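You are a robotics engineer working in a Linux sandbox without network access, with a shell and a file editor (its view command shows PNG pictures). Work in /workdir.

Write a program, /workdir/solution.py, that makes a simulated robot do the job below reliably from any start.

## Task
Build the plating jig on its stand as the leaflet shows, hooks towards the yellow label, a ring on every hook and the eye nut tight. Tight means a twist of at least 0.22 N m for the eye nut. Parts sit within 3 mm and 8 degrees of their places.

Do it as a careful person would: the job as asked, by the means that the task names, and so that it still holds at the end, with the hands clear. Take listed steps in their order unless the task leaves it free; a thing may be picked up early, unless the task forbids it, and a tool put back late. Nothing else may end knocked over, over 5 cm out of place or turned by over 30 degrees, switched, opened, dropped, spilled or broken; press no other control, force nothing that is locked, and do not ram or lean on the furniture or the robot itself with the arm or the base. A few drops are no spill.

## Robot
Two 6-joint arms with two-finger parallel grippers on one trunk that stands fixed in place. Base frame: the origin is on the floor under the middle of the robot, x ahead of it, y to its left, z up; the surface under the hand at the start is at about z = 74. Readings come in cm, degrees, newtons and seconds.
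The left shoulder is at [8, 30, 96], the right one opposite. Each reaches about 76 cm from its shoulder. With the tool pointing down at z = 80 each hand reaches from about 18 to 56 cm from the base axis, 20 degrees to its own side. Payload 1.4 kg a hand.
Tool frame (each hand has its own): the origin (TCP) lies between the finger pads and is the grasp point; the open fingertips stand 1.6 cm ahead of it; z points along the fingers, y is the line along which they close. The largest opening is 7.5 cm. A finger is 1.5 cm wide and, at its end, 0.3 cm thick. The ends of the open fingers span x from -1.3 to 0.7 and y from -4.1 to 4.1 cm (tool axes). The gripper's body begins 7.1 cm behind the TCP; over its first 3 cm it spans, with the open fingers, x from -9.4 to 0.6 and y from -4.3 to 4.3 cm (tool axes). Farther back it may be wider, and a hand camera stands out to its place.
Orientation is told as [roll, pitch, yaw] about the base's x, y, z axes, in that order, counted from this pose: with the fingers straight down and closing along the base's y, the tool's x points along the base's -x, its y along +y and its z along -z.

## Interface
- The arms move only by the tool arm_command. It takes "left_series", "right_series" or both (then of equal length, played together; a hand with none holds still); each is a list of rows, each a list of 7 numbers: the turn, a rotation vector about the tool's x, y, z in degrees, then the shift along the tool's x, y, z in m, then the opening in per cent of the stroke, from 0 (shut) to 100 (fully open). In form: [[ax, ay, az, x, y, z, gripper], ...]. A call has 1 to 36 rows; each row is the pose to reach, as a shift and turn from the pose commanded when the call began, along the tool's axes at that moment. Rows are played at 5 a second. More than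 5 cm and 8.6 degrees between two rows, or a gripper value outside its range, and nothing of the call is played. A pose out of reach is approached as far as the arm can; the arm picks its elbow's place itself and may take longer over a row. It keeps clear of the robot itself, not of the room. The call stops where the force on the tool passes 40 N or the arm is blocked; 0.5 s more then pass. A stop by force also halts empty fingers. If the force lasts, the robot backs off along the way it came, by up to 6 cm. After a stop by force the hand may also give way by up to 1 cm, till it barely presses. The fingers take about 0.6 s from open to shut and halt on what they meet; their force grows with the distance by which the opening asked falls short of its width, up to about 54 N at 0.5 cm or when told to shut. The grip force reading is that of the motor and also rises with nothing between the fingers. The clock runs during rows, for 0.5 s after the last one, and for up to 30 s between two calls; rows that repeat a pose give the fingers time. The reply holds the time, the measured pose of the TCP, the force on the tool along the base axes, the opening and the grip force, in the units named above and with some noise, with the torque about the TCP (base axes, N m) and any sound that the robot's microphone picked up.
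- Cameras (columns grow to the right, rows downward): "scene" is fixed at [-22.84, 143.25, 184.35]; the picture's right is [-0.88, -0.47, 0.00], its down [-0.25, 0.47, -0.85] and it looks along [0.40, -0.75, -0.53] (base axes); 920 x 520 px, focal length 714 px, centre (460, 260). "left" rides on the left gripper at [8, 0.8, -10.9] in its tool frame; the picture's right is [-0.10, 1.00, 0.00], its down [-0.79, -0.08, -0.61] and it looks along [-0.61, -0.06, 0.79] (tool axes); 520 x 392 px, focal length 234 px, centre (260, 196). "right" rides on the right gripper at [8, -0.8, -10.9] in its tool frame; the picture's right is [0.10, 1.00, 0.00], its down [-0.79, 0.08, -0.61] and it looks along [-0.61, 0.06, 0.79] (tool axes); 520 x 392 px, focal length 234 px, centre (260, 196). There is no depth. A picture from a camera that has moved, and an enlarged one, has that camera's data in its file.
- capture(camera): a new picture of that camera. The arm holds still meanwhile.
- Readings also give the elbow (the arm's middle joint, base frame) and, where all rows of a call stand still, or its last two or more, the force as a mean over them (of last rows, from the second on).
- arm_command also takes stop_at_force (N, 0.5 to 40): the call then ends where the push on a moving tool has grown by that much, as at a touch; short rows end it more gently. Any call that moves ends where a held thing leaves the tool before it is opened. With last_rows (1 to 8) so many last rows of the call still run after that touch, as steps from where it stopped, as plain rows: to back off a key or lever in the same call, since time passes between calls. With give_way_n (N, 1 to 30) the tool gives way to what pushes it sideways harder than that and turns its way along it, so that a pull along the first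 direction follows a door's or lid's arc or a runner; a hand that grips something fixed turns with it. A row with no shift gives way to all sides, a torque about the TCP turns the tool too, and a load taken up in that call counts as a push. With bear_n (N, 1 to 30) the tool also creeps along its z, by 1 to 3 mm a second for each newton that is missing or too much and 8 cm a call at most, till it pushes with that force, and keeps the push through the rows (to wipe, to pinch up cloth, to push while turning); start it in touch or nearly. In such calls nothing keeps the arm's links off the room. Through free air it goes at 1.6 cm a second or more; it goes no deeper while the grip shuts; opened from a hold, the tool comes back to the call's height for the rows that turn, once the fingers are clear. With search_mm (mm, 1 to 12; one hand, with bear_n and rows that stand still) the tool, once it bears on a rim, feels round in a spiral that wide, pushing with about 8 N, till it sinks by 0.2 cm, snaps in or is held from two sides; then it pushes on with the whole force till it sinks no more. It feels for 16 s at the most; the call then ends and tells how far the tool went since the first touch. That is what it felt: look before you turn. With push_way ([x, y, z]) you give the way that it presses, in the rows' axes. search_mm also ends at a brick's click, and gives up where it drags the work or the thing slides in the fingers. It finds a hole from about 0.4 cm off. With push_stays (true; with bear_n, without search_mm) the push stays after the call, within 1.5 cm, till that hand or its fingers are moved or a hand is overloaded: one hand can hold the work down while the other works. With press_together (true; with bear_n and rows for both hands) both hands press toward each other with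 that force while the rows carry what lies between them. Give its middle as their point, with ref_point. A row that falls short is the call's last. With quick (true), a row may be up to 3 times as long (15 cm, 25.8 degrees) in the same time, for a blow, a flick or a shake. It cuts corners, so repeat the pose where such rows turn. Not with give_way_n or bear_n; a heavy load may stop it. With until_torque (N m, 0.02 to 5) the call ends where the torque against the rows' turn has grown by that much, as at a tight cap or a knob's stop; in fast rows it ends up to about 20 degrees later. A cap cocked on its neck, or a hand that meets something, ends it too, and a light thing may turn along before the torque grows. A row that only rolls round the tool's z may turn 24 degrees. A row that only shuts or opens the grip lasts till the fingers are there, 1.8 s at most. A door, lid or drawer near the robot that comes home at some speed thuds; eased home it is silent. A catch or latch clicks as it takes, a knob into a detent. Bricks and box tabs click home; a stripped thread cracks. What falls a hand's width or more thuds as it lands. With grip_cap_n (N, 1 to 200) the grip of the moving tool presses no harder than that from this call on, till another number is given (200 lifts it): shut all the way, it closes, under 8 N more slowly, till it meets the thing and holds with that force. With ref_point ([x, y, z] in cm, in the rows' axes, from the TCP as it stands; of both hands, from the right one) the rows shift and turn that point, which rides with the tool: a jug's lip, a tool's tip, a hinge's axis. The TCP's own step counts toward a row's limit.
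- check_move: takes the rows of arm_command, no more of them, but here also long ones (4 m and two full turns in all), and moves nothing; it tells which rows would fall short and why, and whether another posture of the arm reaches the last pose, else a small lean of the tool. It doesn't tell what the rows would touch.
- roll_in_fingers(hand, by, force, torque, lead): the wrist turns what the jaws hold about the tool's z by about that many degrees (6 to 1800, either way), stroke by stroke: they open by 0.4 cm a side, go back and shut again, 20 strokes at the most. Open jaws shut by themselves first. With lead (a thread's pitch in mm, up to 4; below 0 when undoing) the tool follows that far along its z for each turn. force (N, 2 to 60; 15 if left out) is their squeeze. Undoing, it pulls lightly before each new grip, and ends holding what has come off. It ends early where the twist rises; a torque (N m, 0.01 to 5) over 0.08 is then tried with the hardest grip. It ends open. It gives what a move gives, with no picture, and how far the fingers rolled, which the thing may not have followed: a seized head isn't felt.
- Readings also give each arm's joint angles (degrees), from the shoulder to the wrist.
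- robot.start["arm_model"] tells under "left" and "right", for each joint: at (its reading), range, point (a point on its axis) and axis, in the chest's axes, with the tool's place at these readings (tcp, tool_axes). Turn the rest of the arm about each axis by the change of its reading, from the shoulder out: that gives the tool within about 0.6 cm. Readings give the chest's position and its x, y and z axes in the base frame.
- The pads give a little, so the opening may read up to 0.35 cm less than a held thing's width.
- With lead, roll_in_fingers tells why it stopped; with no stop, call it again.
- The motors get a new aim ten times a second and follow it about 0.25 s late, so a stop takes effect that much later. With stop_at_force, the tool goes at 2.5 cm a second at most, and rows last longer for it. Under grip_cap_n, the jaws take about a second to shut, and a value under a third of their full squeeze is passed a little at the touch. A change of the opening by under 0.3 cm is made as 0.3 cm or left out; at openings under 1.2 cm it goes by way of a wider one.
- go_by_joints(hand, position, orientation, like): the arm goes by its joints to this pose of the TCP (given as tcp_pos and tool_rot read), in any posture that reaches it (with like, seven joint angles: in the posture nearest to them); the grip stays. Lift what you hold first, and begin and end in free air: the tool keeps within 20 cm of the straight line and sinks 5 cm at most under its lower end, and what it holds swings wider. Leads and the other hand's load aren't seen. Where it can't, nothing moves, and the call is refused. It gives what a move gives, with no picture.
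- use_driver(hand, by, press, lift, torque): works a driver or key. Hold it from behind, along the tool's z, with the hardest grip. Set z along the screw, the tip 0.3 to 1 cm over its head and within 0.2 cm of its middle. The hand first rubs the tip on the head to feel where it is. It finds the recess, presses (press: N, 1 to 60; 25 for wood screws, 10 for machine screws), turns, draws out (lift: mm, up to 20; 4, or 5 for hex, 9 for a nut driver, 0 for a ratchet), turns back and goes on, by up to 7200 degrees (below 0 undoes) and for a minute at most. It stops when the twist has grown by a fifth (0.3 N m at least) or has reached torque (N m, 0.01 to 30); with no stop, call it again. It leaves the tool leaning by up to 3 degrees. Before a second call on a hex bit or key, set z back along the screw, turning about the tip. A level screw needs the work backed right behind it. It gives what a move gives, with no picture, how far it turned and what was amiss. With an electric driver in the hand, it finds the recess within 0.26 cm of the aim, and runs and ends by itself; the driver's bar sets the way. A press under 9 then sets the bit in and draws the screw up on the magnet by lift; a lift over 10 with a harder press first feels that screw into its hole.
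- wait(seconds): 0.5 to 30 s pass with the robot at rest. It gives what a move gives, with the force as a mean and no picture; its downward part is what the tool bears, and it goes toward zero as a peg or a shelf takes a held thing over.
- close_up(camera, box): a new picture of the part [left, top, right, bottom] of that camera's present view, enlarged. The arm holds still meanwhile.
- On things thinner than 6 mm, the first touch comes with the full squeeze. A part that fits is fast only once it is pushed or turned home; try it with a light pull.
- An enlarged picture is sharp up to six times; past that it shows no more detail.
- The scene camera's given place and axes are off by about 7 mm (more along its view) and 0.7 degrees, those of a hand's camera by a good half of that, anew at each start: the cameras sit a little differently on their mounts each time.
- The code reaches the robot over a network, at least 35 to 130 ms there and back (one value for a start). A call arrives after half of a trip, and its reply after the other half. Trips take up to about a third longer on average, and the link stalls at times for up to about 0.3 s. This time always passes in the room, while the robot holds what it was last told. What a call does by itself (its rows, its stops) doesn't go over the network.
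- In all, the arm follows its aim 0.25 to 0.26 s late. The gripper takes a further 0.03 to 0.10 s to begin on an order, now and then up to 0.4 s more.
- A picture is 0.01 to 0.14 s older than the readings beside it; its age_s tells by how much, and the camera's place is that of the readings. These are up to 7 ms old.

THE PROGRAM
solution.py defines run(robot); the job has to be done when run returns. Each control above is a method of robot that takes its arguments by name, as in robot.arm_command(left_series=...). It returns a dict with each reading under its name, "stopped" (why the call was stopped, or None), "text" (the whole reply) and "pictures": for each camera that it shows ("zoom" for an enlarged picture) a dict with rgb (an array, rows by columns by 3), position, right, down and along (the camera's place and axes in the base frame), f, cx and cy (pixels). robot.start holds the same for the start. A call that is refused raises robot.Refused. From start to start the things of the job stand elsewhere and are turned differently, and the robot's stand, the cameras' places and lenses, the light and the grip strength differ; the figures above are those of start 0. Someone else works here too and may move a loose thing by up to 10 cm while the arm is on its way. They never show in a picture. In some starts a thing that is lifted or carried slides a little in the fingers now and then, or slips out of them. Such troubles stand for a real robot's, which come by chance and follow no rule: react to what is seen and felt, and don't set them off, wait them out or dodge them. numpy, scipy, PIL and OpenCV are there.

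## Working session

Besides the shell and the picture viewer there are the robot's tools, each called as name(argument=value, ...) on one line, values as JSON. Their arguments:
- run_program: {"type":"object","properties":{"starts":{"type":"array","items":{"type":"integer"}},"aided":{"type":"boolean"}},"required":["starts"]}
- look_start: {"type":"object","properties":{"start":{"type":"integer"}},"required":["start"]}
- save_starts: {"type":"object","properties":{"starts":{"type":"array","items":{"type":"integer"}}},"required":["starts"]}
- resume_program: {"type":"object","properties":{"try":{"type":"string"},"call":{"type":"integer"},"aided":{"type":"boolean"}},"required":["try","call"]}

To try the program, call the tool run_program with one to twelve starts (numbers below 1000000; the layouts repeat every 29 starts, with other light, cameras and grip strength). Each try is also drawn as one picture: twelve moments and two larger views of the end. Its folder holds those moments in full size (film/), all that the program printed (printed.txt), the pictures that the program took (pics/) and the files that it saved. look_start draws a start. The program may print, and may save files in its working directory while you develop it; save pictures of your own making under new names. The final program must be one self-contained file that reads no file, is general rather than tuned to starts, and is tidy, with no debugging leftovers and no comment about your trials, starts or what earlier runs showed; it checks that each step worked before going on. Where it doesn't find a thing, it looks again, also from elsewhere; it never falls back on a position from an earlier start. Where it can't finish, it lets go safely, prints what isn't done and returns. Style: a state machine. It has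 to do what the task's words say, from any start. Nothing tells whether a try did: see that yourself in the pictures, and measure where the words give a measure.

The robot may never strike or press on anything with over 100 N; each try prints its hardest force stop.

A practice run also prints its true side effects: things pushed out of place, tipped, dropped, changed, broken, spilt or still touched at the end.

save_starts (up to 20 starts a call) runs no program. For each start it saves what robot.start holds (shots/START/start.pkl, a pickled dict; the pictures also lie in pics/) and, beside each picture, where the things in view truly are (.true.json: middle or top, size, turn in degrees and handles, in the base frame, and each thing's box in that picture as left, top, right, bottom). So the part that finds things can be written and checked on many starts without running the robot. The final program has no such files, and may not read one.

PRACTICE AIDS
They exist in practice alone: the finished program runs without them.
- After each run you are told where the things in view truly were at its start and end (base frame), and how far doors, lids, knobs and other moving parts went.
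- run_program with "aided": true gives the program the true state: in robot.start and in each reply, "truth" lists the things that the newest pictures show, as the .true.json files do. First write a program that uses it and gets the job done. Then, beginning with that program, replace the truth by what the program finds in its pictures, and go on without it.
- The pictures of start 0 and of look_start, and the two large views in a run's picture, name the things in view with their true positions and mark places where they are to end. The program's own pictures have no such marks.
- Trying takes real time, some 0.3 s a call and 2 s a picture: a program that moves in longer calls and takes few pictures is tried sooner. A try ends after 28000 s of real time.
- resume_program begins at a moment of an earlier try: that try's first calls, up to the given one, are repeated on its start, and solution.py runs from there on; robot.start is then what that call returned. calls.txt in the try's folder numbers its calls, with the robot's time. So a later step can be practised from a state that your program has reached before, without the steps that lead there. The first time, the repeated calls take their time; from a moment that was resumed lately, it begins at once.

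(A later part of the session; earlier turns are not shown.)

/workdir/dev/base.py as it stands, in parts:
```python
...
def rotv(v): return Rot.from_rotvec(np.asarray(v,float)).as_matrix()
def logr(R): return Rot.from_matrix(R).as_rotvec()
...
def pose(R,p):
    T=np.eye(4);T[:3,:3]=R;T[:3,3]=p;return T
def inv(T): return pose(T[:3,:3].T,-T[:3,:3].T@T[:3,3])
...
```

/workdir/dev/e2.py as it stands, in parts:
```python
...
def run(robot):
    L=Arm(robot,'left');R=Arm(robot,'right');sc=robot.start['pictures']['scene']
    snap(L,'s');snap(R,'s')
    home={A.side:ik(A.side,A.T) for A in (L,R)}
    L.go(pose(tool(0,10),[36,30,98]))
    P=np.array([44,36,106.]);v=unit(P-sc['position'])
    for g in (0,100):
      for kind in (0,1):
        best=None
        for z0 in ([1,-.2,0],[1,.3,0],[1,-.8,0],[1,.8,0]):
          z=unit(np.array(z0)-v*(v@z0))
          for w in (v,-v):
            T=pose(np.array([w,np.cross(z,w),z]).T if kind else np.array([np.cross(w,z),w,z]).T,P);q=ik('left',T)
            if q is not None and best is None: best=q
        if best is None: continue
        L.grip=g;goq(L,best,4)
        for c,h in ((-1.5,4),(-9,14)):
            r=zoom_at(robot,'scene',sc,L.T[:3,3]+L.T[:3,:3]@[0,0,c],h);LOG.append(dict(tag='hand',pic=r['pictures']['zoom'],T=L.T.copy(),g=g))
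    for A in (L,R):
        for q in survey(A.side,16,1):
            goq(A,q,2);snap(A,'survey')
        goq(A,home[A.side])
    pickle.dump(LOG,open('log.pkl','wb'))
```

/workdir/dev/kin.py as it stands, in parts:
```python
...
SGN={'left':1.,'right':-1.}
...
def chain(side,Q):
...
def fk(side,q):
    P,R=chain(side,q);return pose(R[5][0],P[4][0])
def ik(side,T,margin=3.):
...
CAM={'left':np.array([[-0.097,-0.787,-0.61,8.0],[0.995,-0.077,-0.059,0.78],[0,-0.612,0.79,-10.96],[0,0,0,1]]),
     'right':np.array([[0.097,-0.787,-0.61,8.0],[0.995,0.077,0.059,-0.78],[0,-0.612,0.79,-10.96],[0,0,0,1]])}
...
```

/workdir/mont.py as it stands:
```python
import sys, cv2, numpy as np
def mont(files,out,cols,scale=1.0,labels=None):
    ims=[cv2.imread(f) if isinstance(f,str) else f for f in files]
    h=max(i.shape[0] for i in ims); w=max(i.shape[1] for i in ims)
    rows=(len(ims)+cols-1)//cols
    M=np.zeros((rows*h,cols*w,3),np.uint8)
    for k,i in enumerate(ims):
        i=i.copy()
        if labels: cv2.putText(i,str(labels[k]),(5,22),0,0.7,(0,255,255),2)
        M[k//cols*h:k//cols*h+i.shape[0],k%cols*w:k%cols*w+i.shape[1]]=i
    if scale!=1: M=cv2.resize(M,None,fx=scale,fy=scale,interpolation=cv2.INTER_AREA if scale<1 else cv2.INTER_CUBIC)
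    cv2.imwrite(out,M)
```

View /workdir/v/a.png

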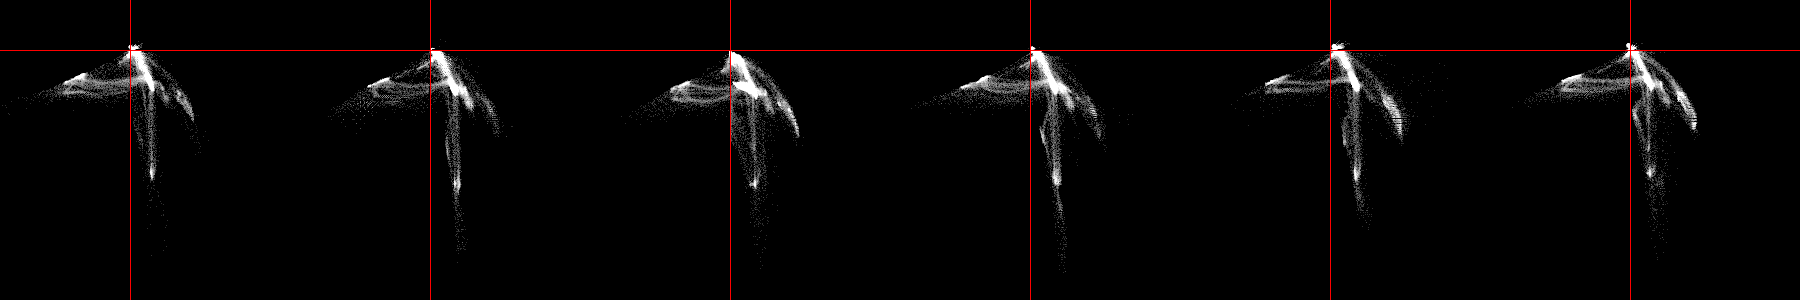

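```bash
cd /workdir; cat > dev/vis.py <<'E'
from scipy.spatial import ConvexHull
from scipy.ndimage import map_coordinates
def move(T,P): return np.asarray(P,float)@T[:3,:3].T+T[:3,3]
def block(x,y,z): return np.array([[a,b,c] for a in x for b in y for c in z],float)
def drum(r,z0,z1,n=32,r1=None):
    a=np.arange(n)*2*math.pi/n
    return np.vstack([np.c_[q*np.cos(a),q*np.sin(a),np.full(n,z)] for q,z in ((r,z0),(r if r1 is None else r1,z1))])
class Shape:
    def __init__(s,pieces):
        s.verts=np.vstack([v for v,_ in pieces]);s.paints=[p for _,p in pieces]
        planes,first,edges,sides,owner,base=[],[],[],[],[],0
        for k,(v,_) in enumerate(pieces):
            h=ConvexHull(v);first.append(sum(map(len,planes)));planes.append(np.unique(h.equations.round(5)+0.,axis=0))
            for f,(tri,near) in enumerate(zip(h.simplices,h.neighbors)):
                for j,g in enumerate(near):
                    if g>f and h.equations[f,:3]@h.equations[g,:3]<0.9999:
                        edges.append(np.delete(tri,j)+base);sides.append(h.equations[[f,g]]);owner.append(k)
            base+=len(v)
        s.planes,s.first=np.vstack(planes),np.array(first)
        s.edges,s.sides,s.owner=np.array(edges),np.array(sides),np.array(owner)
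    def cast(s,eye,rays):
        """Entry depth of each ray into each piece (inf for a miss)."""
        slope=rays@s.planes[:,:3].T;gap=-(s.planes[:,:3]@eye+s.planes[:,3])
        t=gap/np.where(np.abs(slope)<1e-9,1e-9,slope)
        a=np.maximum.reduceat(np.where(slope<0,t,-np.inf),s.first,1);b=np.minimum.reduceat(np.where(slope>=0,t,np.inf),s.first,1)
        return np.where((a<b)&(a>0),a,np.inf)
def finger_pieces(w):
    out=[]
    for g in (1,-1):
        tip=[(x,g*(w/2+y),z) for x0,z,t in ((-.55,1.6,.22),(-3.3,-1.5,.72)) for x in (x0,.62) for y in (0,t)]
        mid=[(x,g*(w/2+y),z) for x0,z,i,t in ((-3.3,-1.5,0,.72),(-7,-5.7,.35,2.7)) for x in (x0,.62) for y in (i,t)]
        out+=[(np.array(tip),'dark'),(np.array(mid),'dark'),(block((-9.4,.62),(g*(w/2+.35),g*(w/2+2.7)),(-7.1,-5.7)),'dark')]
    return out+[(block((-9.4,.6),(-4.5,4.5),(-9,-7.1)),'dark')]
def ramp(x,a,b): return np.clip((x-a)/(b-a),0,1)
def paint_score(name,a,b,l):
    if name=='green': return ramp(-a,.05,.35)
    if name=='yellow': return ramp(b-1.5*a,.25,.6)*ramp(a,-.1,0)
    if name=='copper': return ramp(a,.29,.43)*ramp(b-1.5*a,.35,.15)
    if name=='grey': return ramp(b,.25,.1)*ramp(a,-.25,-.12)
    if name=='dark': return ramp(b,.25,.1)*ramp(l,4.9,4.3)
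    if name=='rack': return ramp(a,.23,.31)
class View:
    def __init__(s,pic,tint=(0,0,0)):
        s.rgb=pic['rgb'].astype(np.float32);s.f=pic['f'];s.c=np.array([pic['cx'],pic['cy']]);s.tint=tint
        U,_,V=np.linalg.svd(np.array([pic['right'],pic['down'],pic['along']]).T)
        s.C=pose(U@V,pic['position']);s.size=np.array(s.rgb.shape[1::-1])
    def project(s,P):
        X=move(inv(s.C),P);return s.c+s.f*X[...,:2]/np.maximum(X[...,2:],.5)
    def rays(s,u):
        d=(np.asarray(u,float)-s.c)/s.f;return np.concatenate([d,np.ones(d.shape[:-1]+(1,))],-1)@s.C[:3,:3].T
    def on_level(s,u,z):
        d=s.rays(u);return s.C[:3,3]+d*((z-s.C[2,3])/d[...,2:])
    def sample(s,u):
        u=(u-.5).astype(np.float32)
        return cv2.remap(s.rgb,u[...,0],u[...,1],cv2.INTER_LINEAR,borderMode=cv2.BORDER_REPLICATE)
    def chroma(s,rgb):
        l=np.log(rgb+6)
        return l[...,0]-l[...,1]-s.tint[0],l[...,1]-l[...,2]-s.tint[1],l.mean(-1)-s.tint[2]
def wood_tint(v):
    X,Y=np.meshgrid(np.arange(28,62,.5),np.arange(-25,50,.5));u=v.project(np.stack([X,Y,X*0+74],-1).reshape(-1,3))
    u=u[np.all((u>1)&(u<v.size-1),1)];a,b,l=v.chroma(v.sample(u[None])[0]);k=(a>.08)&(a<.5)&(b>.15)&(b<.7)&(l>4.2)
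    return np.median(a[k])-.21,np.median(b[k])-.33,np.median(l[k])-5.05
def outline(view,shape,T,others=(),gap=6.):
    """Visible outline points: (edge, fraction, point, picture normal, paint)."""
    eye=move(inv(T),view.C[:3,3]);front=shape.sides[...,:3]@eye+shape.sides[...,3]>0
    e=np.flatnonzero(front[:,0]!=front[:,1]);W=move(T,shape.verts);ends=view.project(W)[shape.edges[e]]
    n=np.clip(np.linalg.norm(ends[:,0]-ends[:,1],axis=1)/gap,0,80);n=np.diff(np.r_[0,np.round(np.cumsum(n))]).astype(int)
    t=(np.arange(n.sum())-np.repeat(np.cumsum(n)-n,n)+.5)/np.repeat(n,n);e=np.repeat(e,n)
    A,B=W[shape.edges[e,0]],W[shape.edges[e,1]];P=A+(B-A)*t[:,None];u=view.project(P)
    d=view.project(P+(B-A)*1e-3)-u;N=np.c_[-d[:,1],d[:,0]]/(np.linalg.norm(d,axis=1)[:,None]+1e-12)
    out=view.project(P+1e-3*shape.sides[e,:,:3].sum(1)@T[:3,:3].T)-u;N*=np.sign((out*N).sum(1))[:,None]
    depth=move(inv(view.C),P)[:,2];ok=np.all((u>4)&(u<view.size-4),1)&(depth>2)
    e,t,P,u,N,depth=(x[ok] for x in (e,t,P,u,N,depth));paint=np.array(shape.paints)[shape.owner[e]];ok=np.ones(len(e),bool)
    for S,Ts in ((shape,T),*others):
        I=inv(Ts);eye=move(I,view.C[:3,3])
        inner=S.cast(eye,view.rays(u-1.5*N)@I[:3,:3].T);outer=S.cast(eye,view.rays(u+2.5*N)@I[:3,:3].T)
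        if S is shape and Ts is T: inner[np.arange(len(e)),shape.owner[e]]=np.inf
        same=paint[:,None]==np.array(S.paints)
        ok&=~((inner<depth[:,None]-.1).any(1)|(outer<depth[:,None]-.1).any(1)|(np.isfinite(outer)&same).any(1))
    return tuple(x[ok] for x in (e,t,P,N,paint))
def edge_scores(view,u,N,paint,reach):
    """How well each place along the normals looks like the paint's border; and the colours there."""
    s=np.arange(-reach-4,reach+5.);Tn=np.c_[-N[:,1],N[:,0]]
    line=u[:,None]+s[None,:,None]*N[:,None];rgb=sum(view.sample(line+k*Tn[:,None]) for k in (-1,0,1))/3
    a,b,l=view.chroma(rgb);m=np.zeros(a.shape)
    for name in set(paint): k=paint==name;m[k]=paint_score(name,a[k],b[k],l[k])
    n=2*reach+1;part=lambda x,*ks:sum(x[:,k:k+n] for k in ks)/len(ks)
    step=np.linalg.norm(part(rgb,3)-part(rgb,5),axis=2)
    return (part(m,1,2,3)-part(m,5,6,7))*(.6+.4*ramp(step,0,60)),rgb
def find_edges(view,u,N,paint,reach):
    score,rgb=edge_scores(view,u,N,paint,reach);s=np.arange(-reach,reach+1)
    k=np.argmax(score*(1-.4*(s/(reach+1))**2),1);i=np.arange(len(u));near=rgb[i[:,None],k[:,None]+np.arange(9)]
    axis=near[:,:2].mean(1)-near[:,7:].mean(1);slope=np.maximum(((near[:,:-1]-near[:,1:])*axis[:,None]).sum(2),0)
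    slope[:,[0,-1]]=0;slope=np.maximum(slope-.3*slope.max(1,keepdims=True),0)
    return s[k]+slope@(np.arange(8)-3.5)/(slope.sum(1)+1e-9),score[i,k]
def slopes(view,P,N):
    """Change of the picture offset along N per shift of P."""
    X=move(inv(view.C),P);g=np.c_[N,-(N*X[:,:2]).sum(1)/X[:,2]]*view.f/X[:,2:]
    return g@view.C[:3,:3].T
def twist(T,x,about):
    R=rotv(x[3:]);return pose(R,about-R@about+x[:3])@T
def best_shift(view,u,N,paint,reach):
    score,_=edge_scores(view,u,N,paint,int(reach*1.42)+1);g=np.arange(-reach,reach+1.)
    D=np.stack(np.meshgrid(g,g),-1).reshape(-1,2);k=np.round(N@D.T).astype(int)+score.shape[1]//2
    tot=np.take_along_axis(score,k,1).mean(0);return D[np.argmax(tot)],tot.max()
E
cat > dev/shapes0.py <<'E'
GS=dict(px=6.,py=8.5,ph=1.2,post=.6,top=23.8,stud=.4,tip=25.8)
GB=dict(L=13.,w=.5,z0=.3,z1=1.3,hub=1.4,hole=.66,h=1.6)
def stand_pieces(g=GS):
    return [(block((-g['px'],g['px']),(-g['py'],g['py']),(0,g['ph'])),'grey'),(block((-g['post'],g['post']),(-g['post'],g['post']),(g['ph'],g['top'])),'copper'),(drum(g['stud'],g['top'],g['tip'],16),'copper')]
def bar_pieces(g=GB):
    o,i,h=g['hub'],g['hole'],g['h']
    return [(block((-g['w'],g['w']),(s*o,s*g['L']),(g['z0'],g['z1'])),'green') for s in (1,-1)]+[(block((s*i,s*o),(-o,o),(0,h)),'green') for s in (1,-1)]+[(block((-o,o),(s*i,s*o),(0,h)),'green') for s in (1,-1)]
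def tube_pieces(g=dict(r=1.39,h=6.)): return [(drum(g['r'],0,g['h']),'yellow')]
def flat(x,y,z,yaw): return pose(rotv([0,0,math.radians(yaw)]),[x,y,z])
def draw(view,items,S=2,hand=()):
    im=cv2.resize(view.rgb[:,:,::-1].astype(np.uint8),None,fx=S,fy=S,interpolation=cv2.INTER_CUBIC)
    for k,(sh,T) in enumerate(items):
        e,t,P,N,paint=outline(view,sh,T,items[:k]+items[k+1:]+list(hand),5)
        for p in view.project(P)*S: cv2.circle(im,(int(p[0]),int(p[1])),1,(255,0,255),-1)
    return im
def fit_cam(view,items,hand,reaches=(8,5,3,2,2),coarse=16):
    C0=view.C.copy()
    def obs():
        O=[outline(view,sh,T,items[:k]+items[k+1:]+[(hand[0],view.C@hand[1])] if hand else items[:k]+items[k+1:]) for k,(sh,T) in enumerate(items)]
        return [np.concatenate(x) for x in zip(*O)],np.concatenate([np.full(len(o[0]),k) for k,o in enumerate(O)])
    if coarse:
        best=None
        for roll in (-4,-2,0,2,4):
            view.C=C0@pose(rotv([0,0,math.radians(roll)]),[0,0,0]);(e,t,P,N,paint),_=obs()
            d,sc=best_shift(view,view.project(P),N,paint,coarse)
            if best is None or sc>best[0]: best=sc,view.C@pose(rotv([d[1]/view.f*.8,-d[0]/view.f*.8,0]),[0,0,0])
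        view.C=best[1]
    for reach in reaches:
        (e,t,P,N,paint),own=obs();u=view.project(P);off,sc=find_edges(view,u,N,paint,reach);m=u+N*off[:,None]
        for it in range(4):
            r=((m-view.project(P))*N).sum(1);g=slopes(view,P,N);J=-np.c_[g,np.cross(P-view.C[:3,3],g)]
            w=(sc>.25)/(1+(r/(reach*.25))**2)**2
            x=np.linalg.solve(J.T@(J*w[:,None])+np.diag([1,1,1,100,100,100]),J.T@(w*r));view.C=twist(view.C,x,view.C[:3,3])
    k=(sc>.25)&(np.abs(r)<1.5)
    return dict(e=e[k],t=t[k],N=N[k],m=m[k],own=own[k],frac=k.mean(),rms=np.sqrt((r[k]**2).mean()))
E
cat > /tmp/f.py <<'E'
for f in ('base','kin','vis','shapes0'): exec(open(f'dev/{f}.py').read())
from mont import *
np.set_printoptions(precision=2,suppress=True,linewidth=170)
ST,BAR,TUBE,HANDS=Shape(stand_pieces()),Shape(bar_pieces()),Shape(tube_pieces()),Shape(finger_pieces(7.5))
L=pickle.load(open('runs/008_start3/log.pkl','rb'))
items=[(ST,flat(54,8.5,74,0))]+[(TUBE,flat(x,y,74,0)) for x,y in ((38.9,-3.3),(38.1,12.9),(33.4,-17.4))]
for x,y,yaw in ((31.2,43.8,73),(43.7,49.4,-90),(61.6,27.5,-35)): items.append((BAR,flat(x,y,74,yaw+90)@flat(1.15,0,0,0)))
tint={l['side']:wood_tint(View(l['pic'])) for l in L if l.get('tag')=='s'}
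ims=[]
for l in [l for l in L if l.get('tag')=='survey'][0:32:4][:6]:
    v=View(l['pic'],tint[l['side']]);C0=v.C.copy();t=time.time();o=fit_cam(v,items,(HANDS,inv(CAM[l['side']])))
    print(o['frac'],o['rms'],v.C[:3,3]-C0[:3,3],np.degrees(logr(v.C[:3,:3]@C0[:3,:3].T)),time.time()-t)
    ims.append(draw(v,items+[(HANDS,v.C@inv(CAM[l['side']]))])[:520])
mont(ims[:4],'v/a.png',2,.85)
E
python3 /tmp/f.py
```

```text
0.8558951965065502 0.7002268275803785 [-0.43 -0.88  0.25] [2.51 1.05 0.4 ] 0.08701348304748535
0.9364161849710982 0.7252909388102692 [-0.39 -0.76  0.31] [ 3.53 -0.73  0.06] 0.07512259483337402
0.7783505154639175 0.4548784892537846 [ 0.36  0.22 -0.26] [ 1.71 -0.62  0.11] 0.08220696449279785
0.8541666666666666 0.6869442352628835 [-0.49 -0.72  0.11] [ 3.03 -1.27 -0.03] 0.07405471801757812
0.7636363636363637 0.6842651358878773 [ 0.84  0.97 -1.57] [-1.7  -1.3   1.73] 0.07173323631286621
0.5964125560538116 0.5310493326365856 [-0.07 -0.08  0.35] [-3.8  -1.19  1.3 ] 0.08256840705871582
```

View /workdir/v/a.png

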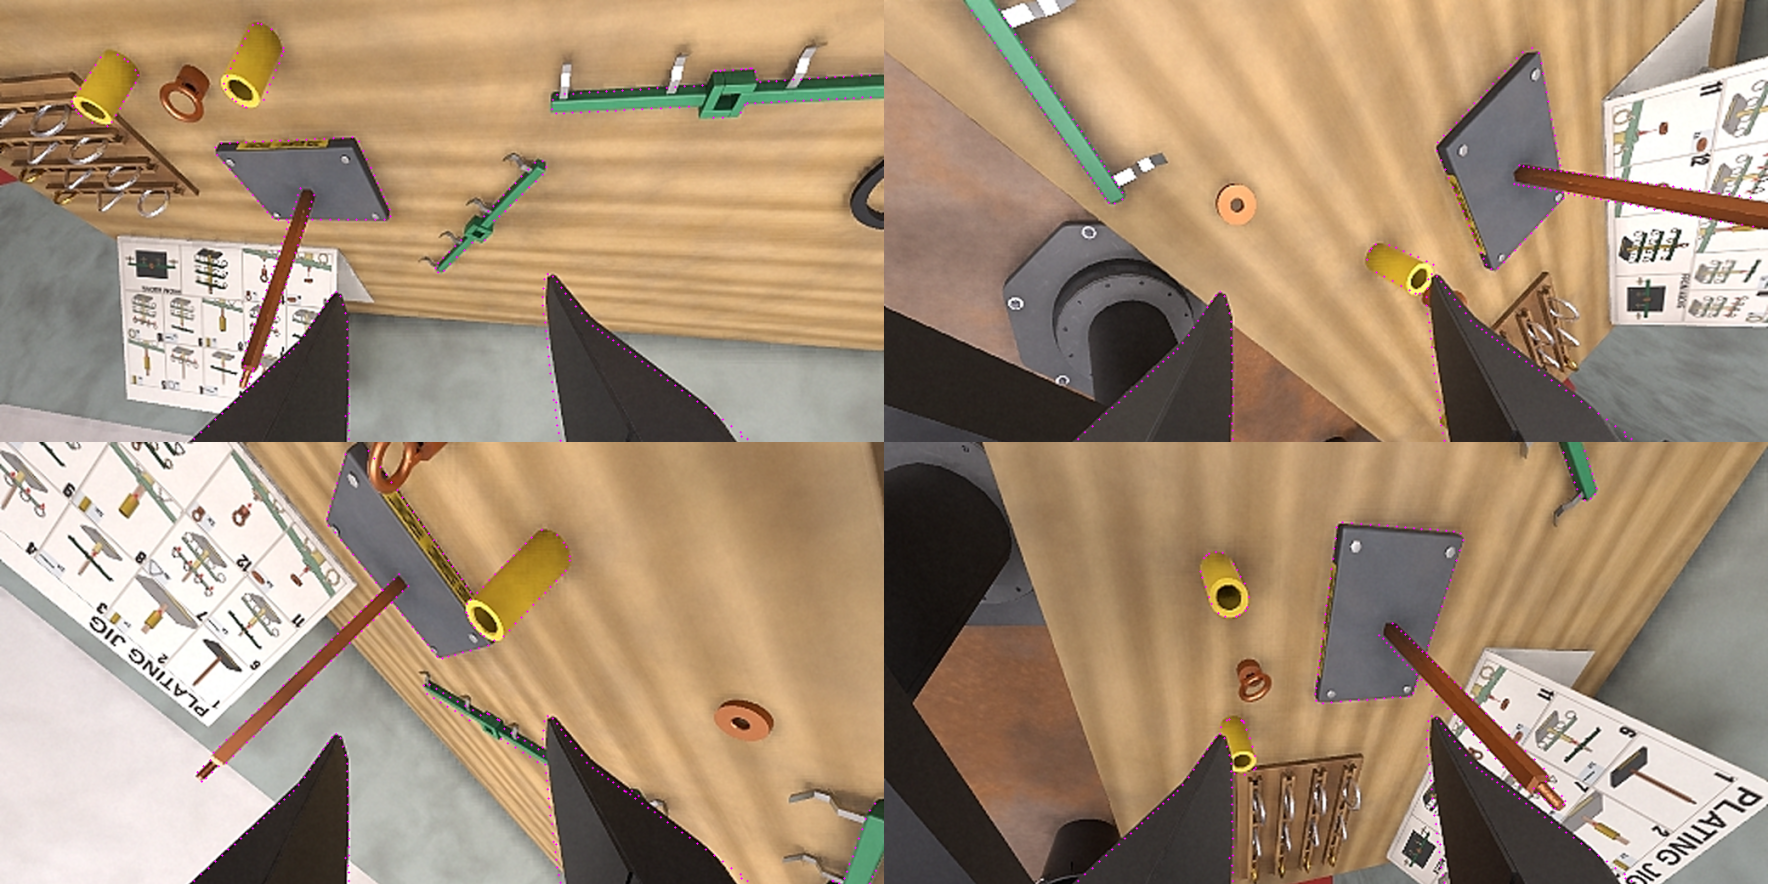

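```bash
cd /workdir; cat > dev/ba.py <<'E'
for f in ('base','kin','vis','shapes0'): exec(open(f'dev/{f}.py').read())
from mont import *
from scipy.optimize import least_squares
from scipy.sparse import lil_matrix
np.set_printoptions(precision=2,suppress=True,linewidth=170)
HANDS=Shape(finger_pieces(7.5))
views=[]
for run in ('008_start3','008_start32'):
    L=pickle.load(open(f'runs/{run}/log.pkl','rb'))
    tint={l['side']:wood_tint(View(l['pic'])) for l in L if l.get('tag')=='s'}
    for l in L:
        if l.get('tag') in('survey',):
            v=View(l['pic'],tint[l['side']]);v.C0=v.C.copy();v.l=l;v.run=run;views.append(v)
gs,gb,gt=dict(GS),dict(GB),dict(r=1.39,h=6.)
P0=np.array([(54,8.5,0)]+[(38.9,-3.3,0),(38.1,12.9,0),(33.4,-17.4,0)]+[(31.2,43.8,163),(43.7,49.4,0),(61.6,27.5,55)],float)
def poses(P,off): return [flat(p[0],p[1],74,p[2])@flat(off if k>3 else 0,0,0,0) for k,p in enumerate(P)]
P=P0.copy();off=1.15;pc=np.zeros(3)
for rnd in range(4):
    sh=[Shape(stand_pieces(gs))]+[Shape(tube_pieces(gt))]*3+[Shape(bar_pieces(gb))]*3
    items=list(zip(sh,poses(P,off)))
    for v in views:
        if rnd<2: v.C=v.C0.copy()
        v.o=fit_cam(v,items,(HANDS,inv(CAM[v.l['side']])),*(((8,5,3,2,2),20) if rnd<2 else ((3,2),0)))
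    good=[v for v in views if v.o['frac']>.6]
    keys=[(gs,k) for k in gs]+[(gb,k) for k in gb if k not in('hole','h')]+[(gt,'r')]
    def unpack(x):
        for (g,k),val in zip(keys,x): g[k]=val
        n=len(keys);return x[n:n+21].reshape(7,3),x[n+21],x[n+22:n+25]
    def pts(x):
        Px,o,_=unpack(x);V=[np.vstack([a for a,_ in pc_]) for pc_ in [stand_pieces(gs)]+[tube_pieces(gt)]*3+[bar_pieces(gb)]*3]
        W=[move(T,a) for T,a in zip(poses(Px,o),V)];out=[]
        for v in good:
            X=np.zeros((len(v.o['e']),3))
            for k in range(7):
                m=v.o['own']==k;ed=sh[k].edges[v.o['e'][m]];t=v.o['t'][m][:,None];X[m]=W[k][ed[:,0]]*(1-t)+W[k][ed[:,1]]*t
            out.append(X)
        return out
    def res(x):
        pcx=x[-3:];return [((v.o['m']-pcx[:2]-v.project(X))*v.o['N']).sum(1)-pcx[2] for v,X in zip(good,pts(x))]
    x=np.r_[[g[k] for g,k in keys],P.ravel(),off,pc]
    for it in range(3):
        r0=res(x);Js=[]
        for j in range(len(x)):
            y=x.copy();y[j]+=1e-4;Js.append([(a-b)/1e-4 for a,b in zip(res(y),r0)])
        n=len(keys);pw=np.full(len(x),1.);pw[n+3:n+21]=np.tile([1e3,1e3,10],6);pw[n+5:n+12:3]=1e4;x0=x.copy();x0[n+3:n+21]=P0[1:].ravel()
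        H=np.diag(pw);b=pw*(x0-x);keep=[]
        for i,(v,X) in enumerate(zip(good,pts(x))):
            A=-np.array([J[i] for J in Js]).T;g=slopes(v,X,v.o['N']);B=-np.c_[g,np.cross(X-v.C[:3,3],g)];w=1/(1+(r0[i]/.5)**2)
            Bi=np.linalg.inv(B.T@(B*w[:,None])+1e-3*np.eye(6));AB=A.T@(B*w[:,None])
            H+=A.T@(A*w[:,None])-AB@Bi@AB.T;b+=A.T@(w*r0[i])-AB@Bi@(B.T@(w*r0[i]));keep.append((Bi,B.T@(w*r0[i]),AB))
        dx=np.linalg.solve(H,b);x=x+dx
        for v,(Bi,br,AB) in zip(good,keep): v.C=twist(v.C,Bi@(br-AB.T@dx),v.C[:3,3])
    P,off,pc=unpack(x);print(len(good),np.sqrt((np.concatenate(res(x))**2).mean()),{k:round(float(g[k]),3) for g,k in keys},P[0],off,pc)
pickle.dump([dict(run=v.run,side=v.l['side'],C=v.C,C0=v.C0,q=np.array(v.l['r'][v.l['side']+'_joint angles'])[[0,1,3,4,5,6]],cmd=v.l['cmd'],frac=v.o['frac'],n=len(v.o['e'])) for v in good],open('dev/cal1.pkl','wb'))
E
python3 dev/ba.py
```

```text
63 0.49065446851381983 {'px': 6.033, 'py': 8.497, 'ph': 1.355, 'post': 0.602, 'top': 24.117, 'stud': 0.403, 'tip': 26.045, 'L': 13.048, 'w': 0.521, 'z0': 0.179, 'z1': 1.303, 'hub': 1.384, 'r': 1.415} [54.2   8.49 -0.03] 1.198652953157738 [-0.15  0.06 -0.37]
64 0.46949970749476383 {'px': 6.025, 'py': 8.465, 'ph': 1.462, 'post': 0.599, 'top': 24.221, 'stud': 0.394, 'tip': 26.124, 'L': 13.079, 'w': 0.516, 'z0': 0.136, 'z1': 1.295, 'hub': 1.362, 'r': 1.417} [54.27  8.5   0.01] 1.217062318435736 [-0.15 -0.14 -0.35]
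64 0.4657173848782408 {'px': 6.026, 'py': 8.462, 'ph': 1.486, 'post': 0.599, 'top': 24.221, 'stud': 0.391, 'tip': 26.094, 'L': 13.075, 'w': 0.515, 'z0': 0.137, 'z1': 1.3, 'hub': 1.352, 'r': 1.418} [54.31  8.51  0.04] 1.2178499919235286 [-0.07 -0.21 -0.36]
64 0.46308814191295916 {'px': 6.03, 'py': 8.467, 'ph': 1.503, 'post': 0.601, 'top': 24.219, 'stud': 0.388, 'tip': 26.038, 'L': 13.079, 'w': 0.519, 'z0': 0.145, 'z1': 1.302, 'hub': 1.354, 'r': 1.421} [54.34  8.51 -0.01] 1.2159489155594427 [ 0.02 -0.39 -0.37]
```

```bash
cd /workdir; cat > /tmp/f.py <<'E'
for f in ('base','kin'): exec(open(f'dev/{f}.py').read())
from scipy.optimize import least_squares
np.set_printoptions(precision=2,suppress=True,linewidth=170)
D=pickle.load(open('dev/cal1.pkl','rb'))
def torque(side,q):
    P,R=chain(side,q);P=[p[0] for p in P];R=[r[0] for r in R];g=SGN[side]
    m=[(1.2,(P[0]+P[1])/2,1),(0.9,(P[1]+P[2])/2,2),(0.45,P[2]*.3+P[3]*.7,3),(0.4,P[3]+R[5]@[0,0,3],4),(0.6,P[4]+R[5]@[-4.2,0,-9],5)]
    ax=[np.array([0,0,-g]),R[0][:,1],R[0][:,1],R[0][:,1],g*R[3][:,0],g*R[4][:,2]];o=[P[0],P[0],P[1],P[2],P[3],P[3]]
    return np.array([sum(np.cross(c-o[j],[0,0,-9.81*w])@ax[j] for w,c,k in m if k>=j)/100 for j in range(6)])
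for run in ('008_start3','008_start32'):
  for side in SGN:
    S=[d for d in D if d['run']==run and d['side']==side]
    print(run,side)
    for d in S:
        d['tau']=torque(side,d['q'])
        T=fk(side,d['q']);Tt=d['C']@inv(CAM[side]);E=inv(T)@Tt
        if run=='008_start3' and side=='left': print(d['q'],E[:3,3],np.degrees(logr(E[:3,:3])),ik(side,Tt,-9)-d['q'],d['tau'])
    def res(x,mode):
        out=[]
        for d in S:
            dq=x[:6].copy()
            if mode>0: dq[1:5]+=x[12:16]*d['tau'][1:5]
            C=fk(side,d['q']+dq)@CAM[side]@pose(rotv(np.radians(x[9:12])),x[6:9])
            out+=list((C[:3,3]-d['C'][:3,3])*10)+list(np.degrees(logr(C[:3,:3]@d['C'][:3,:3].T))*5)
        return np.r_[out,x[:6]/5,x[6:9]/.4,x[9:12]/.4,x[12:]/10]
    for mode in (0,1):
        f=least_squares(res,np.zeros(16),args=(mode,));r=f.fun[:6*len(S)].reshape(-1,6)
        print(f.x,'mm',r[:,:3].std(0),'deg',r[:,3:].std(0)/5)
E
python3 /tmp/f.py
```

```text
008_start3 left
[-20.1 -15.7 114.5  56.1  65.5 -17. ] [0.53 0.03 0.16] [-1.54  0.83  0.73] [ 1.1  -0.83  1.15 -0.38  2.21  0.21] [ 0.    3.23  5.3   0.61  0.21 -0.  ]
[ 41.3 -23.  131.1  29.5 104.2  -4.2] [0.15 0.07 0.06] [-2.    0.4   1.45] [ 1.49  0.47  0.18 -0.09  3.03 -0.24] [ 0.    2.71  5.69  1.01 -0.1   0.  ]
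[ 21.2  -3.4  98.1  75.9  87.  -78.3] [-0.06 -0.11  0.05] [-0.39  3.1   1.31] [ 2.2  -0.2   0.86 -0.45  3.47  0.85] [0.   4.44 4.89 0.25 0.02 0.  ]
[ 18.9 -15.2 115.2  40.   81.3  11.9] [ 0.35 -0.04  0.26] [-1.96 -0.08  1.33] [ 1.86 -0.13  0.65 -0.38  3.15  0.07] [ 0.    3.65  5.66  0.96  0.07 -0.  ]
[   7.4  -40.2  150.3   40.4   79.  -109.5] [-0.14 -0.24  0.01] [0.78 3.14 1.26] [ 4.23 -1.16  1.21 -0.85  5.33  2.49] [0.   0.49 5.42 0.75 0.08 0.01]
[-21.8   0.4 136.6  17.9  56.2  10.6] [0.41 0.02 0.48] [-1.54  0.32  1.  ] [ 1.65 -0.04  0.64 -0.85  2.2   0.39] [ 0.    4.58  4.53  0.59  0.29 -0.01]
[  3.4   1.3  88.3  72.1  73.2 -85.3] [ 0.19 -0.74  0.04] [-0.35  2.57  0.68] [ 1.34 -2.01  2.87 -1.35  3.02  0.67] [0.   5.2  5.03 0.47 0.14 0.  ]
[ 30.5   5.6  91.8  66.   87.7 -46.7] [ 0.23 -0.21  0.04] [-1.89  2.13  1.02] [ 1.56 -0.64  1.37 -0.67  3.3   0.48] [0.   5.84 5.1  0.43 0.01 0.  ]
[ 45.  -28.1 165.6  -6.1 119.5  85.1] [-0.24  0.11  0.2 ] [ 0.42 -1.71  1.52] [ 0.62  0.81  0.43 -1.67  2.11 -1.38] [ 0.    1.4   5.    1.09 -0.18 -0.01]
[ 29.8   0.4 103.9  50.4  98.  -65. ] [-0.14 -0.19 -0.19] [-0.9   2.78  1.37] [2.   0.18 0.29 0.21 3.73 0.53] [ 0.    5.4   5.34  0.64 -0.08  0.01]
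[ -6.3 -25.1 110.7  67.4  61.2 -65.4] [ 0.28 -0.53  0.2 ] [-0.68  2.35  1.21] [ 2.63 -1.45  1.53 -0.86  3.65  1.23] [0.   1.88 5.12 0.66 0.23 0.  ]
[-36.5 -10.5 134.   52.7  35.1 -12.6] [0.62 0.27 0.5 ] [-1.35  1.43  1.12] [ 1.67 -0.46  0.97 -0.94  1.81  0.2 ] [ 0.    3.11  4.5   0.07  0.46 -0.01]
[ 31.    6.1  93.1  60.7  92.6 -46.4] [ 0.12 -0.28  0.04] [-1.72  2.07  1.05] [ 1.64 -0.37  1.21 -0.55  3.24  0.51] [ 0.    6.01  5.2   0.51 -0.03  0.  ]
[ 34.  -43.9 160.3   6.6 101.4  81.2] [-0.1   0.32  0.31] [ 0.24 -1.73  1.46] [ 1.23  0.48  0.96 -1.81  2.7  -0.89] [ 0.    0.56  5.86  1.27 -0.05 -0.01]
[ 58.3   4.  106.8  49.6 127.1  -3.1] [ 0.08  0.08 -0.07] [-2.59 -0.09  1.03] [ 1.14  0.25  0.68 -0.38  2.94  0.15] [ 0.    5.66  5.13  0.46 -0.32  0.01]
[ 16.2 -20.  130.8  25.   80.7 -56.5] [-0.25 -0.27 -0.31] [-0.99  2.97  1.63] [ 3.17 -0.23 -0.42  1.2   5.22  0.57] [0.   3.1  5.72 1.05 0.06 0.01]
[ 1.18 -0.96  0.99 -0.2   2.87 -0.24 -0.1   0.07  0.29  0.4  -0.23 -0.15  0.    0.    0.    0.  ] mm [1.34 1.59 2.34] deg [0.5  0.22 0.22]
[ 1.27 -1.3   2.66 -0.8   3.03 -0.14 -0.11  0.03  0.3   0.42 -0.3  -0.2   0.08 -0.33  1.03 -1.54] mm [1.41 1.79 2.06] deg [0.38 0.22 0.29]
008_start3 right
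[ 0.55  0.31 -0.82  2.14  2.16 -3.18  0.1  -0.7   1.2  -0.12 -0.13 -0.16  0.    0.    0.    0.  ] mm [1.79 1.57 3.89] deg [0.61 0.22 0.22]
[ 0.61  0.76 -3.37  2.03  2.32 -3.12  0.08 -0.7   1.14 -0.1  -0.17 -0.18 -0.07  0.47  0.01 -1.85] mm [1.47 1.57 3.27] deg [0.55 0.34 0.27]
008_start32 left
[ 0.76 -1.14  1.28 -0.45  2.47 -0.26 -0.05 -0.27  0.44  0.43  0.06  0.06  0.    0.    0.    0.  ] mm [1.47 2.15 2.77] deg [0.5  0.24 0.18]
[ 0.82 -1.29  2.94 -0.99  2.6  -0.2  -0.06 -0.29  0.42  0.48  0.01  0.02  0.04 -0.32  0.76 -1.71] mm [1.69 2.33 2.52] deg [0.36 0.25 0.21]
008_start32 right
[ 0.47  0.27 -0.61  1.95  2.03 -3.89 -0.04 -0.27  0.4   0.05  0.05  0.02  0.    0.    0.    0.  ] mm [1.55 1.58 3.52] deg [0.59 0.19 0.19]
[ 0.52  0.68 -2.45  1.75  2.18 -3.84 -0.05 -0.26  0.35  0.08  0.01 -0.01 -0.06  0.34  0.14 -1.92] mm [1.21 1.56 2.97] deg [0.52 0.31 0.24]
```

```bash
cd /workdir; cat >> /tmp/f.py <<'E'
print('-----')
groups=[[d for d in D if d['run']==run and d['side']==side] for run in ('008_start3','008_start32') for side in SGN]
for S in groups:
    for a,b in zip([None]+S,S):
        b['lag']=ik(b['side'],b['cmd'],-9)-b['q'];b['dir']=np.sign(b['q']-(a['q'] if a else b['q']))
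print(np.array([np.r_[d['lag'],d['dir']] for d in groups[0]]))
def fit(feats):
    def res(x):
        out=[];pr=[]
        for i,S in enumerate(groups):
            y=x[12*i:12*i+12];pr+=list(y[:6]/5)+list(y[6:9]/.4)+list(y[9:]/.4)
            for d in S:
                dq=y[:6].copy()
                for k,f in enumerate(feats): dq+=x[48+6*k:54+6*k]*f(d)
                C=fk(d['side'],d['q']+dq)@CAM[d['side']]@pose(rotv(np.radians(y[9:12])),y[6:9])
                out+=list((C[:3,3]-d['C'][:3,3])*10)+list(np.degrees(logr(C[:3,:3]@d['C'][:3,:3].T))*5)
        return np.r_[out,pr,x[48:]/5]
    f=least_squares(res,np.zeros(48+6*len(feats)),loss='soft_l1',f_scale=2);r=f.fun[:6*len(D)].reshape(-1,6)
    print(f.x[48:],'mm',r[:,:3].std(0),'deg',r[:,3:].std(0)/5);return f,r
fit([])
fit([lambda d:d['tau']])
fit([lambda d:d['dir']])
f,r=fit([lambda d:d['tau'],lambda d:np.tanh(d['tau']/.03)*[0,0,0,0,1,1],lambda d:d['dir']])
print(f.x[:48].reshape(4,12));print(r[:16])
E
python3 /tmp/f.py | sed -n '/-----/,$p'
```

```text
-----
[[ 0.26 -0.63 -1.09  0.59  0.6  -1.01  0.    0.    0.    0.    0.    0.  ]
 [ 0.94 -0.87  1.07 -1.04  1.3   1.14  1.   -1.    1.   -1.    1.    1.  ]
 [-0.58  0.62 -1.18  0.79 -0.55 -1.11 -1.    1.   -1.    1.   -1.   -1.  ]
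 [-0.35 -0.65  0.8  -0.98 -0.63  0.99 -1.   -1.    1.   -1.   -1.    1.  ]
 [-0.64 -0.27  0.6   0.74 -0.67 -0.78 -1.   -1.    1.    1.   -1.   -1.  ]
 [-0.33  1.04 -1.13 -1.05 -1.1   1.07 -1.    1.   -1.   -1.   -1.    1.  ]
 [ 0.55  0.48 -0.36  0.44  0.69 -0.93  1.    1.   -1.    1.    1.   -1.  ]
 [ 0.29  0.73  0.87 -0.67  0.78  1.    1.    1.    1.   -1.    1.    1.  ]
 [ 0.24 -0.25  0.81 -1.39  0.72  0.66  1.   -1.    1.   -1.    1.    1.  ]
 [-0.37  0.57 -0.53  0.25 -0.61 -0.92 -1.    1.   -1.    1.   -1.   -1.  ]
 [-0.67 -0.54  1.02  1.03 -1.42  0.35 -1.   -1.    1.    1.   -1.   -1.  ]
 [-0.47  0.56  0.55 -0.36 -1.28  0.82 -1.    1.    1.   -1.   -1.    1.  ]
 [ 0.03  0.82 -0.95  0.73  0.7  -1.3   1.    1.   -1.    1.    1.   -1.  ]
 [ 0.66 -0.31  1.3  -1.78  1.18  1.16  1.   -1.    1.   -1.    1.    1.  ]
 [ 0.56  0.92 -1.21  0.99  1.22 -0.89  1.    1.   -1.    1.    1.   -1.  ]
 [-0.51 -0.77  1.01 -1.22 -0.93 -0.82 -1.   -1.    1.   -1.   -1.   -1.  ]]
[] mm [1.55 1.92 3.29] deg [0.6  0.21 0.23]
[ 0.    0.    0.04  0.54 -1.62  0.17] mm [1.48 1.94 3.24] deg [0.47 0.25 0.26]
[-0.1  -0.06  0.03 -0.12  0.03 -0.1 ] mm [1.55 1.8  3.22] deg [0.59 0.2  0.21]
[-0.   -0.01  0.07  0.43 -2.32  0.12  0.    0.    0.   -0.    0.12 -0.68 -0.12  0.03  0.02 -0.05 -0.13 -0.18] mm [1.48 1.82 3.23] deg [0.47 0.24 0.23]
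[[ 1.21 -0.73  0.67 -0.79  2.99 -0.17 -0.16  0.08  0.2   0.37 -0.29 -0.17]
 [ 0.67  0.59 -1.28  1.53  2.2  -3.01  0.05 -0.67  1.06 -0.16 -0.2  -0.2 ]
 [ 0.9  -0.95  0.87 -0.92  2.66 -0.12 -0.05 -0.27  0.37  0.44  0.    0.02]
 [ 0.6   0.52 -1.07  1.38  2.12 -3.72 -0.1  -0.24  0.28  0.01 -0.03 -0.02]]
[[ 2.69 -0.79  0.34  2.01  1.39 -2.23]
 [-1.1   0.98 -0.95 -0.88  0.32  0.68]
 [-1.33  2.43 -0.17  0.12 -1.76 -0.24]
 [ 0.25  0.97  0.54  0.04  0.73 -0.36]
 [ 0.67  4.39 -4.   -0.83  2.32 -1.56]
 [-0.11  0.52  1.04  1.73  0.51 -1.53]
 [ 4.75 -1.61  1.14  1.47  1.09 -2.66]
 [ 1.23 -0.2   0.3   0.32  0.91 -2.45]
 [ 0.18  2.28  1.38 -2.28 -0.38  2.75]
 [-1.2   2.27 -1.4  -1.18 -1.63  0.01]
 [ 1.98  1.01 -0.58 -0.    1.59 -1.19]
 [ 1.02 -0.14  1.03  1.19  0.65 -1.2 ]
 [ 0.53  0.42  0.69 -0.68 -0.13 -0.44]
 [ 0.51  2.23  1.98 -2.32  2.59  1.3 ]
 [ 0.33  0.08  1.32 -1.07 -2.    0.75]
 [ 0.06  3.31 -7.52 -4.27  0.78 -0.35]]
```

```bash
cd /workdir; python3 - <<'E'
s=open('dev/ba.py').read()
s=s.replace("return x[n:n+21].reshape(7,3),x[n+21],x[n+22:n+25]","return x[n:n+21].reshape(7,3),x[n+21],x[n+22:]")
s=s.replace("pc=np.zeros(3)","pc=np.zeros(7)")
s=s.replace("pcx=x[-3:];return [((v.o['m']-pcx[:2]-v.project(X))*v.o['N']).sum(1)-pcx[2] for v,X in zip(good,pts(x))]",
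"""pcx=x[-7:];out=[]
        for v,X in zip(good,pts(x)):
            d=v.project(X)-v.c;u=v.c+d*(1+pcx[3]/100+pcx[4]/100*(d**2).sum(1,keepdims=True)/v.f**2)
            own=v.o['own'];out.append(((v.o['m']-pcx[:2]-u)*v.o['N']).sum(1)-np.where(own==0,pcx[2],np.where(own<4,pcx[5],pcx[6])))
        return out""")
s=s.replace("for rnd in range(4)","for rnd in range(6)")
s+="""
R=np.concatenate(res(x));own=np.concatenate([v.o['own'] for v in good])
print([ (k,round(R[own==k].std(),2)) for k in range(7)]);print(P-P0)
"""
open('dev/ba.py','w').write(s)
E
python3 dev/ba.py | tail -11; python3 /tmp/f.py | sed -n '/-----/,$p' | sed -n '18,25p'
```

```text
64 0.4633747170980509 {'px': 5.947, 'py': 8.425, 'ph': 1.445, 'post': 0.579, 'top': 24.204, 'stud': 0.356, 'tip': 26.02, 'L': 13.098, 'w': 0.564, 'z0': 0.108, 'z1': 1.277, 'hub': 1.407, 'r': 1.392} [54.37  8.52  0.03] 1.2108769354277291 [ 0.17 -0.32 -0.16 -0.08  0.03 -0.16 -0.56]
64 0.44237550099673006 {'px': 5.977, 'py': 8.444, 'ph': 1.442, 'post': 0.585, 'top': 24.193, 'stud': 0.367, 'tip': 26.003, 'L': 13.069, 'w': 0.567, 'z0': 0.111, 'z1': 1.266, 'hub': 1.41, 'r': 1.394} [54.42  8.52  0.01] 1.2129459753067788 [ 0.17 -0.47 -0.21 -0.13 -0.04 -0.17 -0.53]
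64 0.4258090509114393 {'px': 6.028, 'py': 8.461, 'ph': 1.43, 'post': 0.587, 'top': 24.164, 'stud': 0.374, 'tip': 25.971, 'L': 13.036, 'w': 0.57, 'z0': 0.112, 'z1': 1.253, 'hub': 1.408, 'r': 1.392} [54.46  8.52 -0.01] 1.2251675028721973 [ 0.15 -0.56 -0.23 -0.22 -0.12 -0.14 -0.5 ]
[(0, np.float64(0.45)), (1, np.float64(0.39)), (2, np.float64(0.38)), (3, np.float64(0.36)), (4, np.float64(0.5)), (5, np.float64(0.39)), (6, np.float64(0.39))]
[[ 0.46  0.02 -0.01]
 [ 0.    0.04  0.  ]
 [ 0.02 -0.02  0.  ]
 [-0.03  0.    0.  ]
 [ 0.   -0.03  0.26]
 [-0.02 -0.   -0.4 ]
 [ 0.03  0.02  0.31]]
[] mm [1.76 1.89 3.6 ] deg [0.48 0.25 0.2 ]
[-0.    0.01  0.19  0.3  -1.45  3.3 ] mm [1.54 1.85 3.59] deg [0.39 0.28 0.22]
[-0.07 -0.01  0.06 -0.11  0.05 -0.1 ] mm [1.68 1.9  3.5 ] deg [0.47 0.27 0.19]
[ 0.   -0.    0.19  0.21 -2.3   0.14 -0.    0.   -0.    0.    0.23 -0.34 -0.1   0.04  0.03 -0.05 -0.05 -0.14] mm [1.52 1.86 3.52] deg [0.4  0.27 0.2 ]
[[ 1.38 -0.44 -0.51 -0.13  3.03 -0.02  0.03 -0.04  0.28  0.25 -0.29 -0.23]
 [ 0.45  0.71 -1.75  1.49  1.99 -3.09  0.09 -0.69  1.14 -0.13 -0.2  -0.2 ]
 [ 1.29 -0.54 -0.21 -0.5   3.07  0.15  0.15 -0.31  0.39  0.28 -0.15 -0.16]
 [ 0.41  0.65 -1.78  1.59  1.93 -3.78 -0.06 -0.3   0.4  -0.01  0.03  0.01]]
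```

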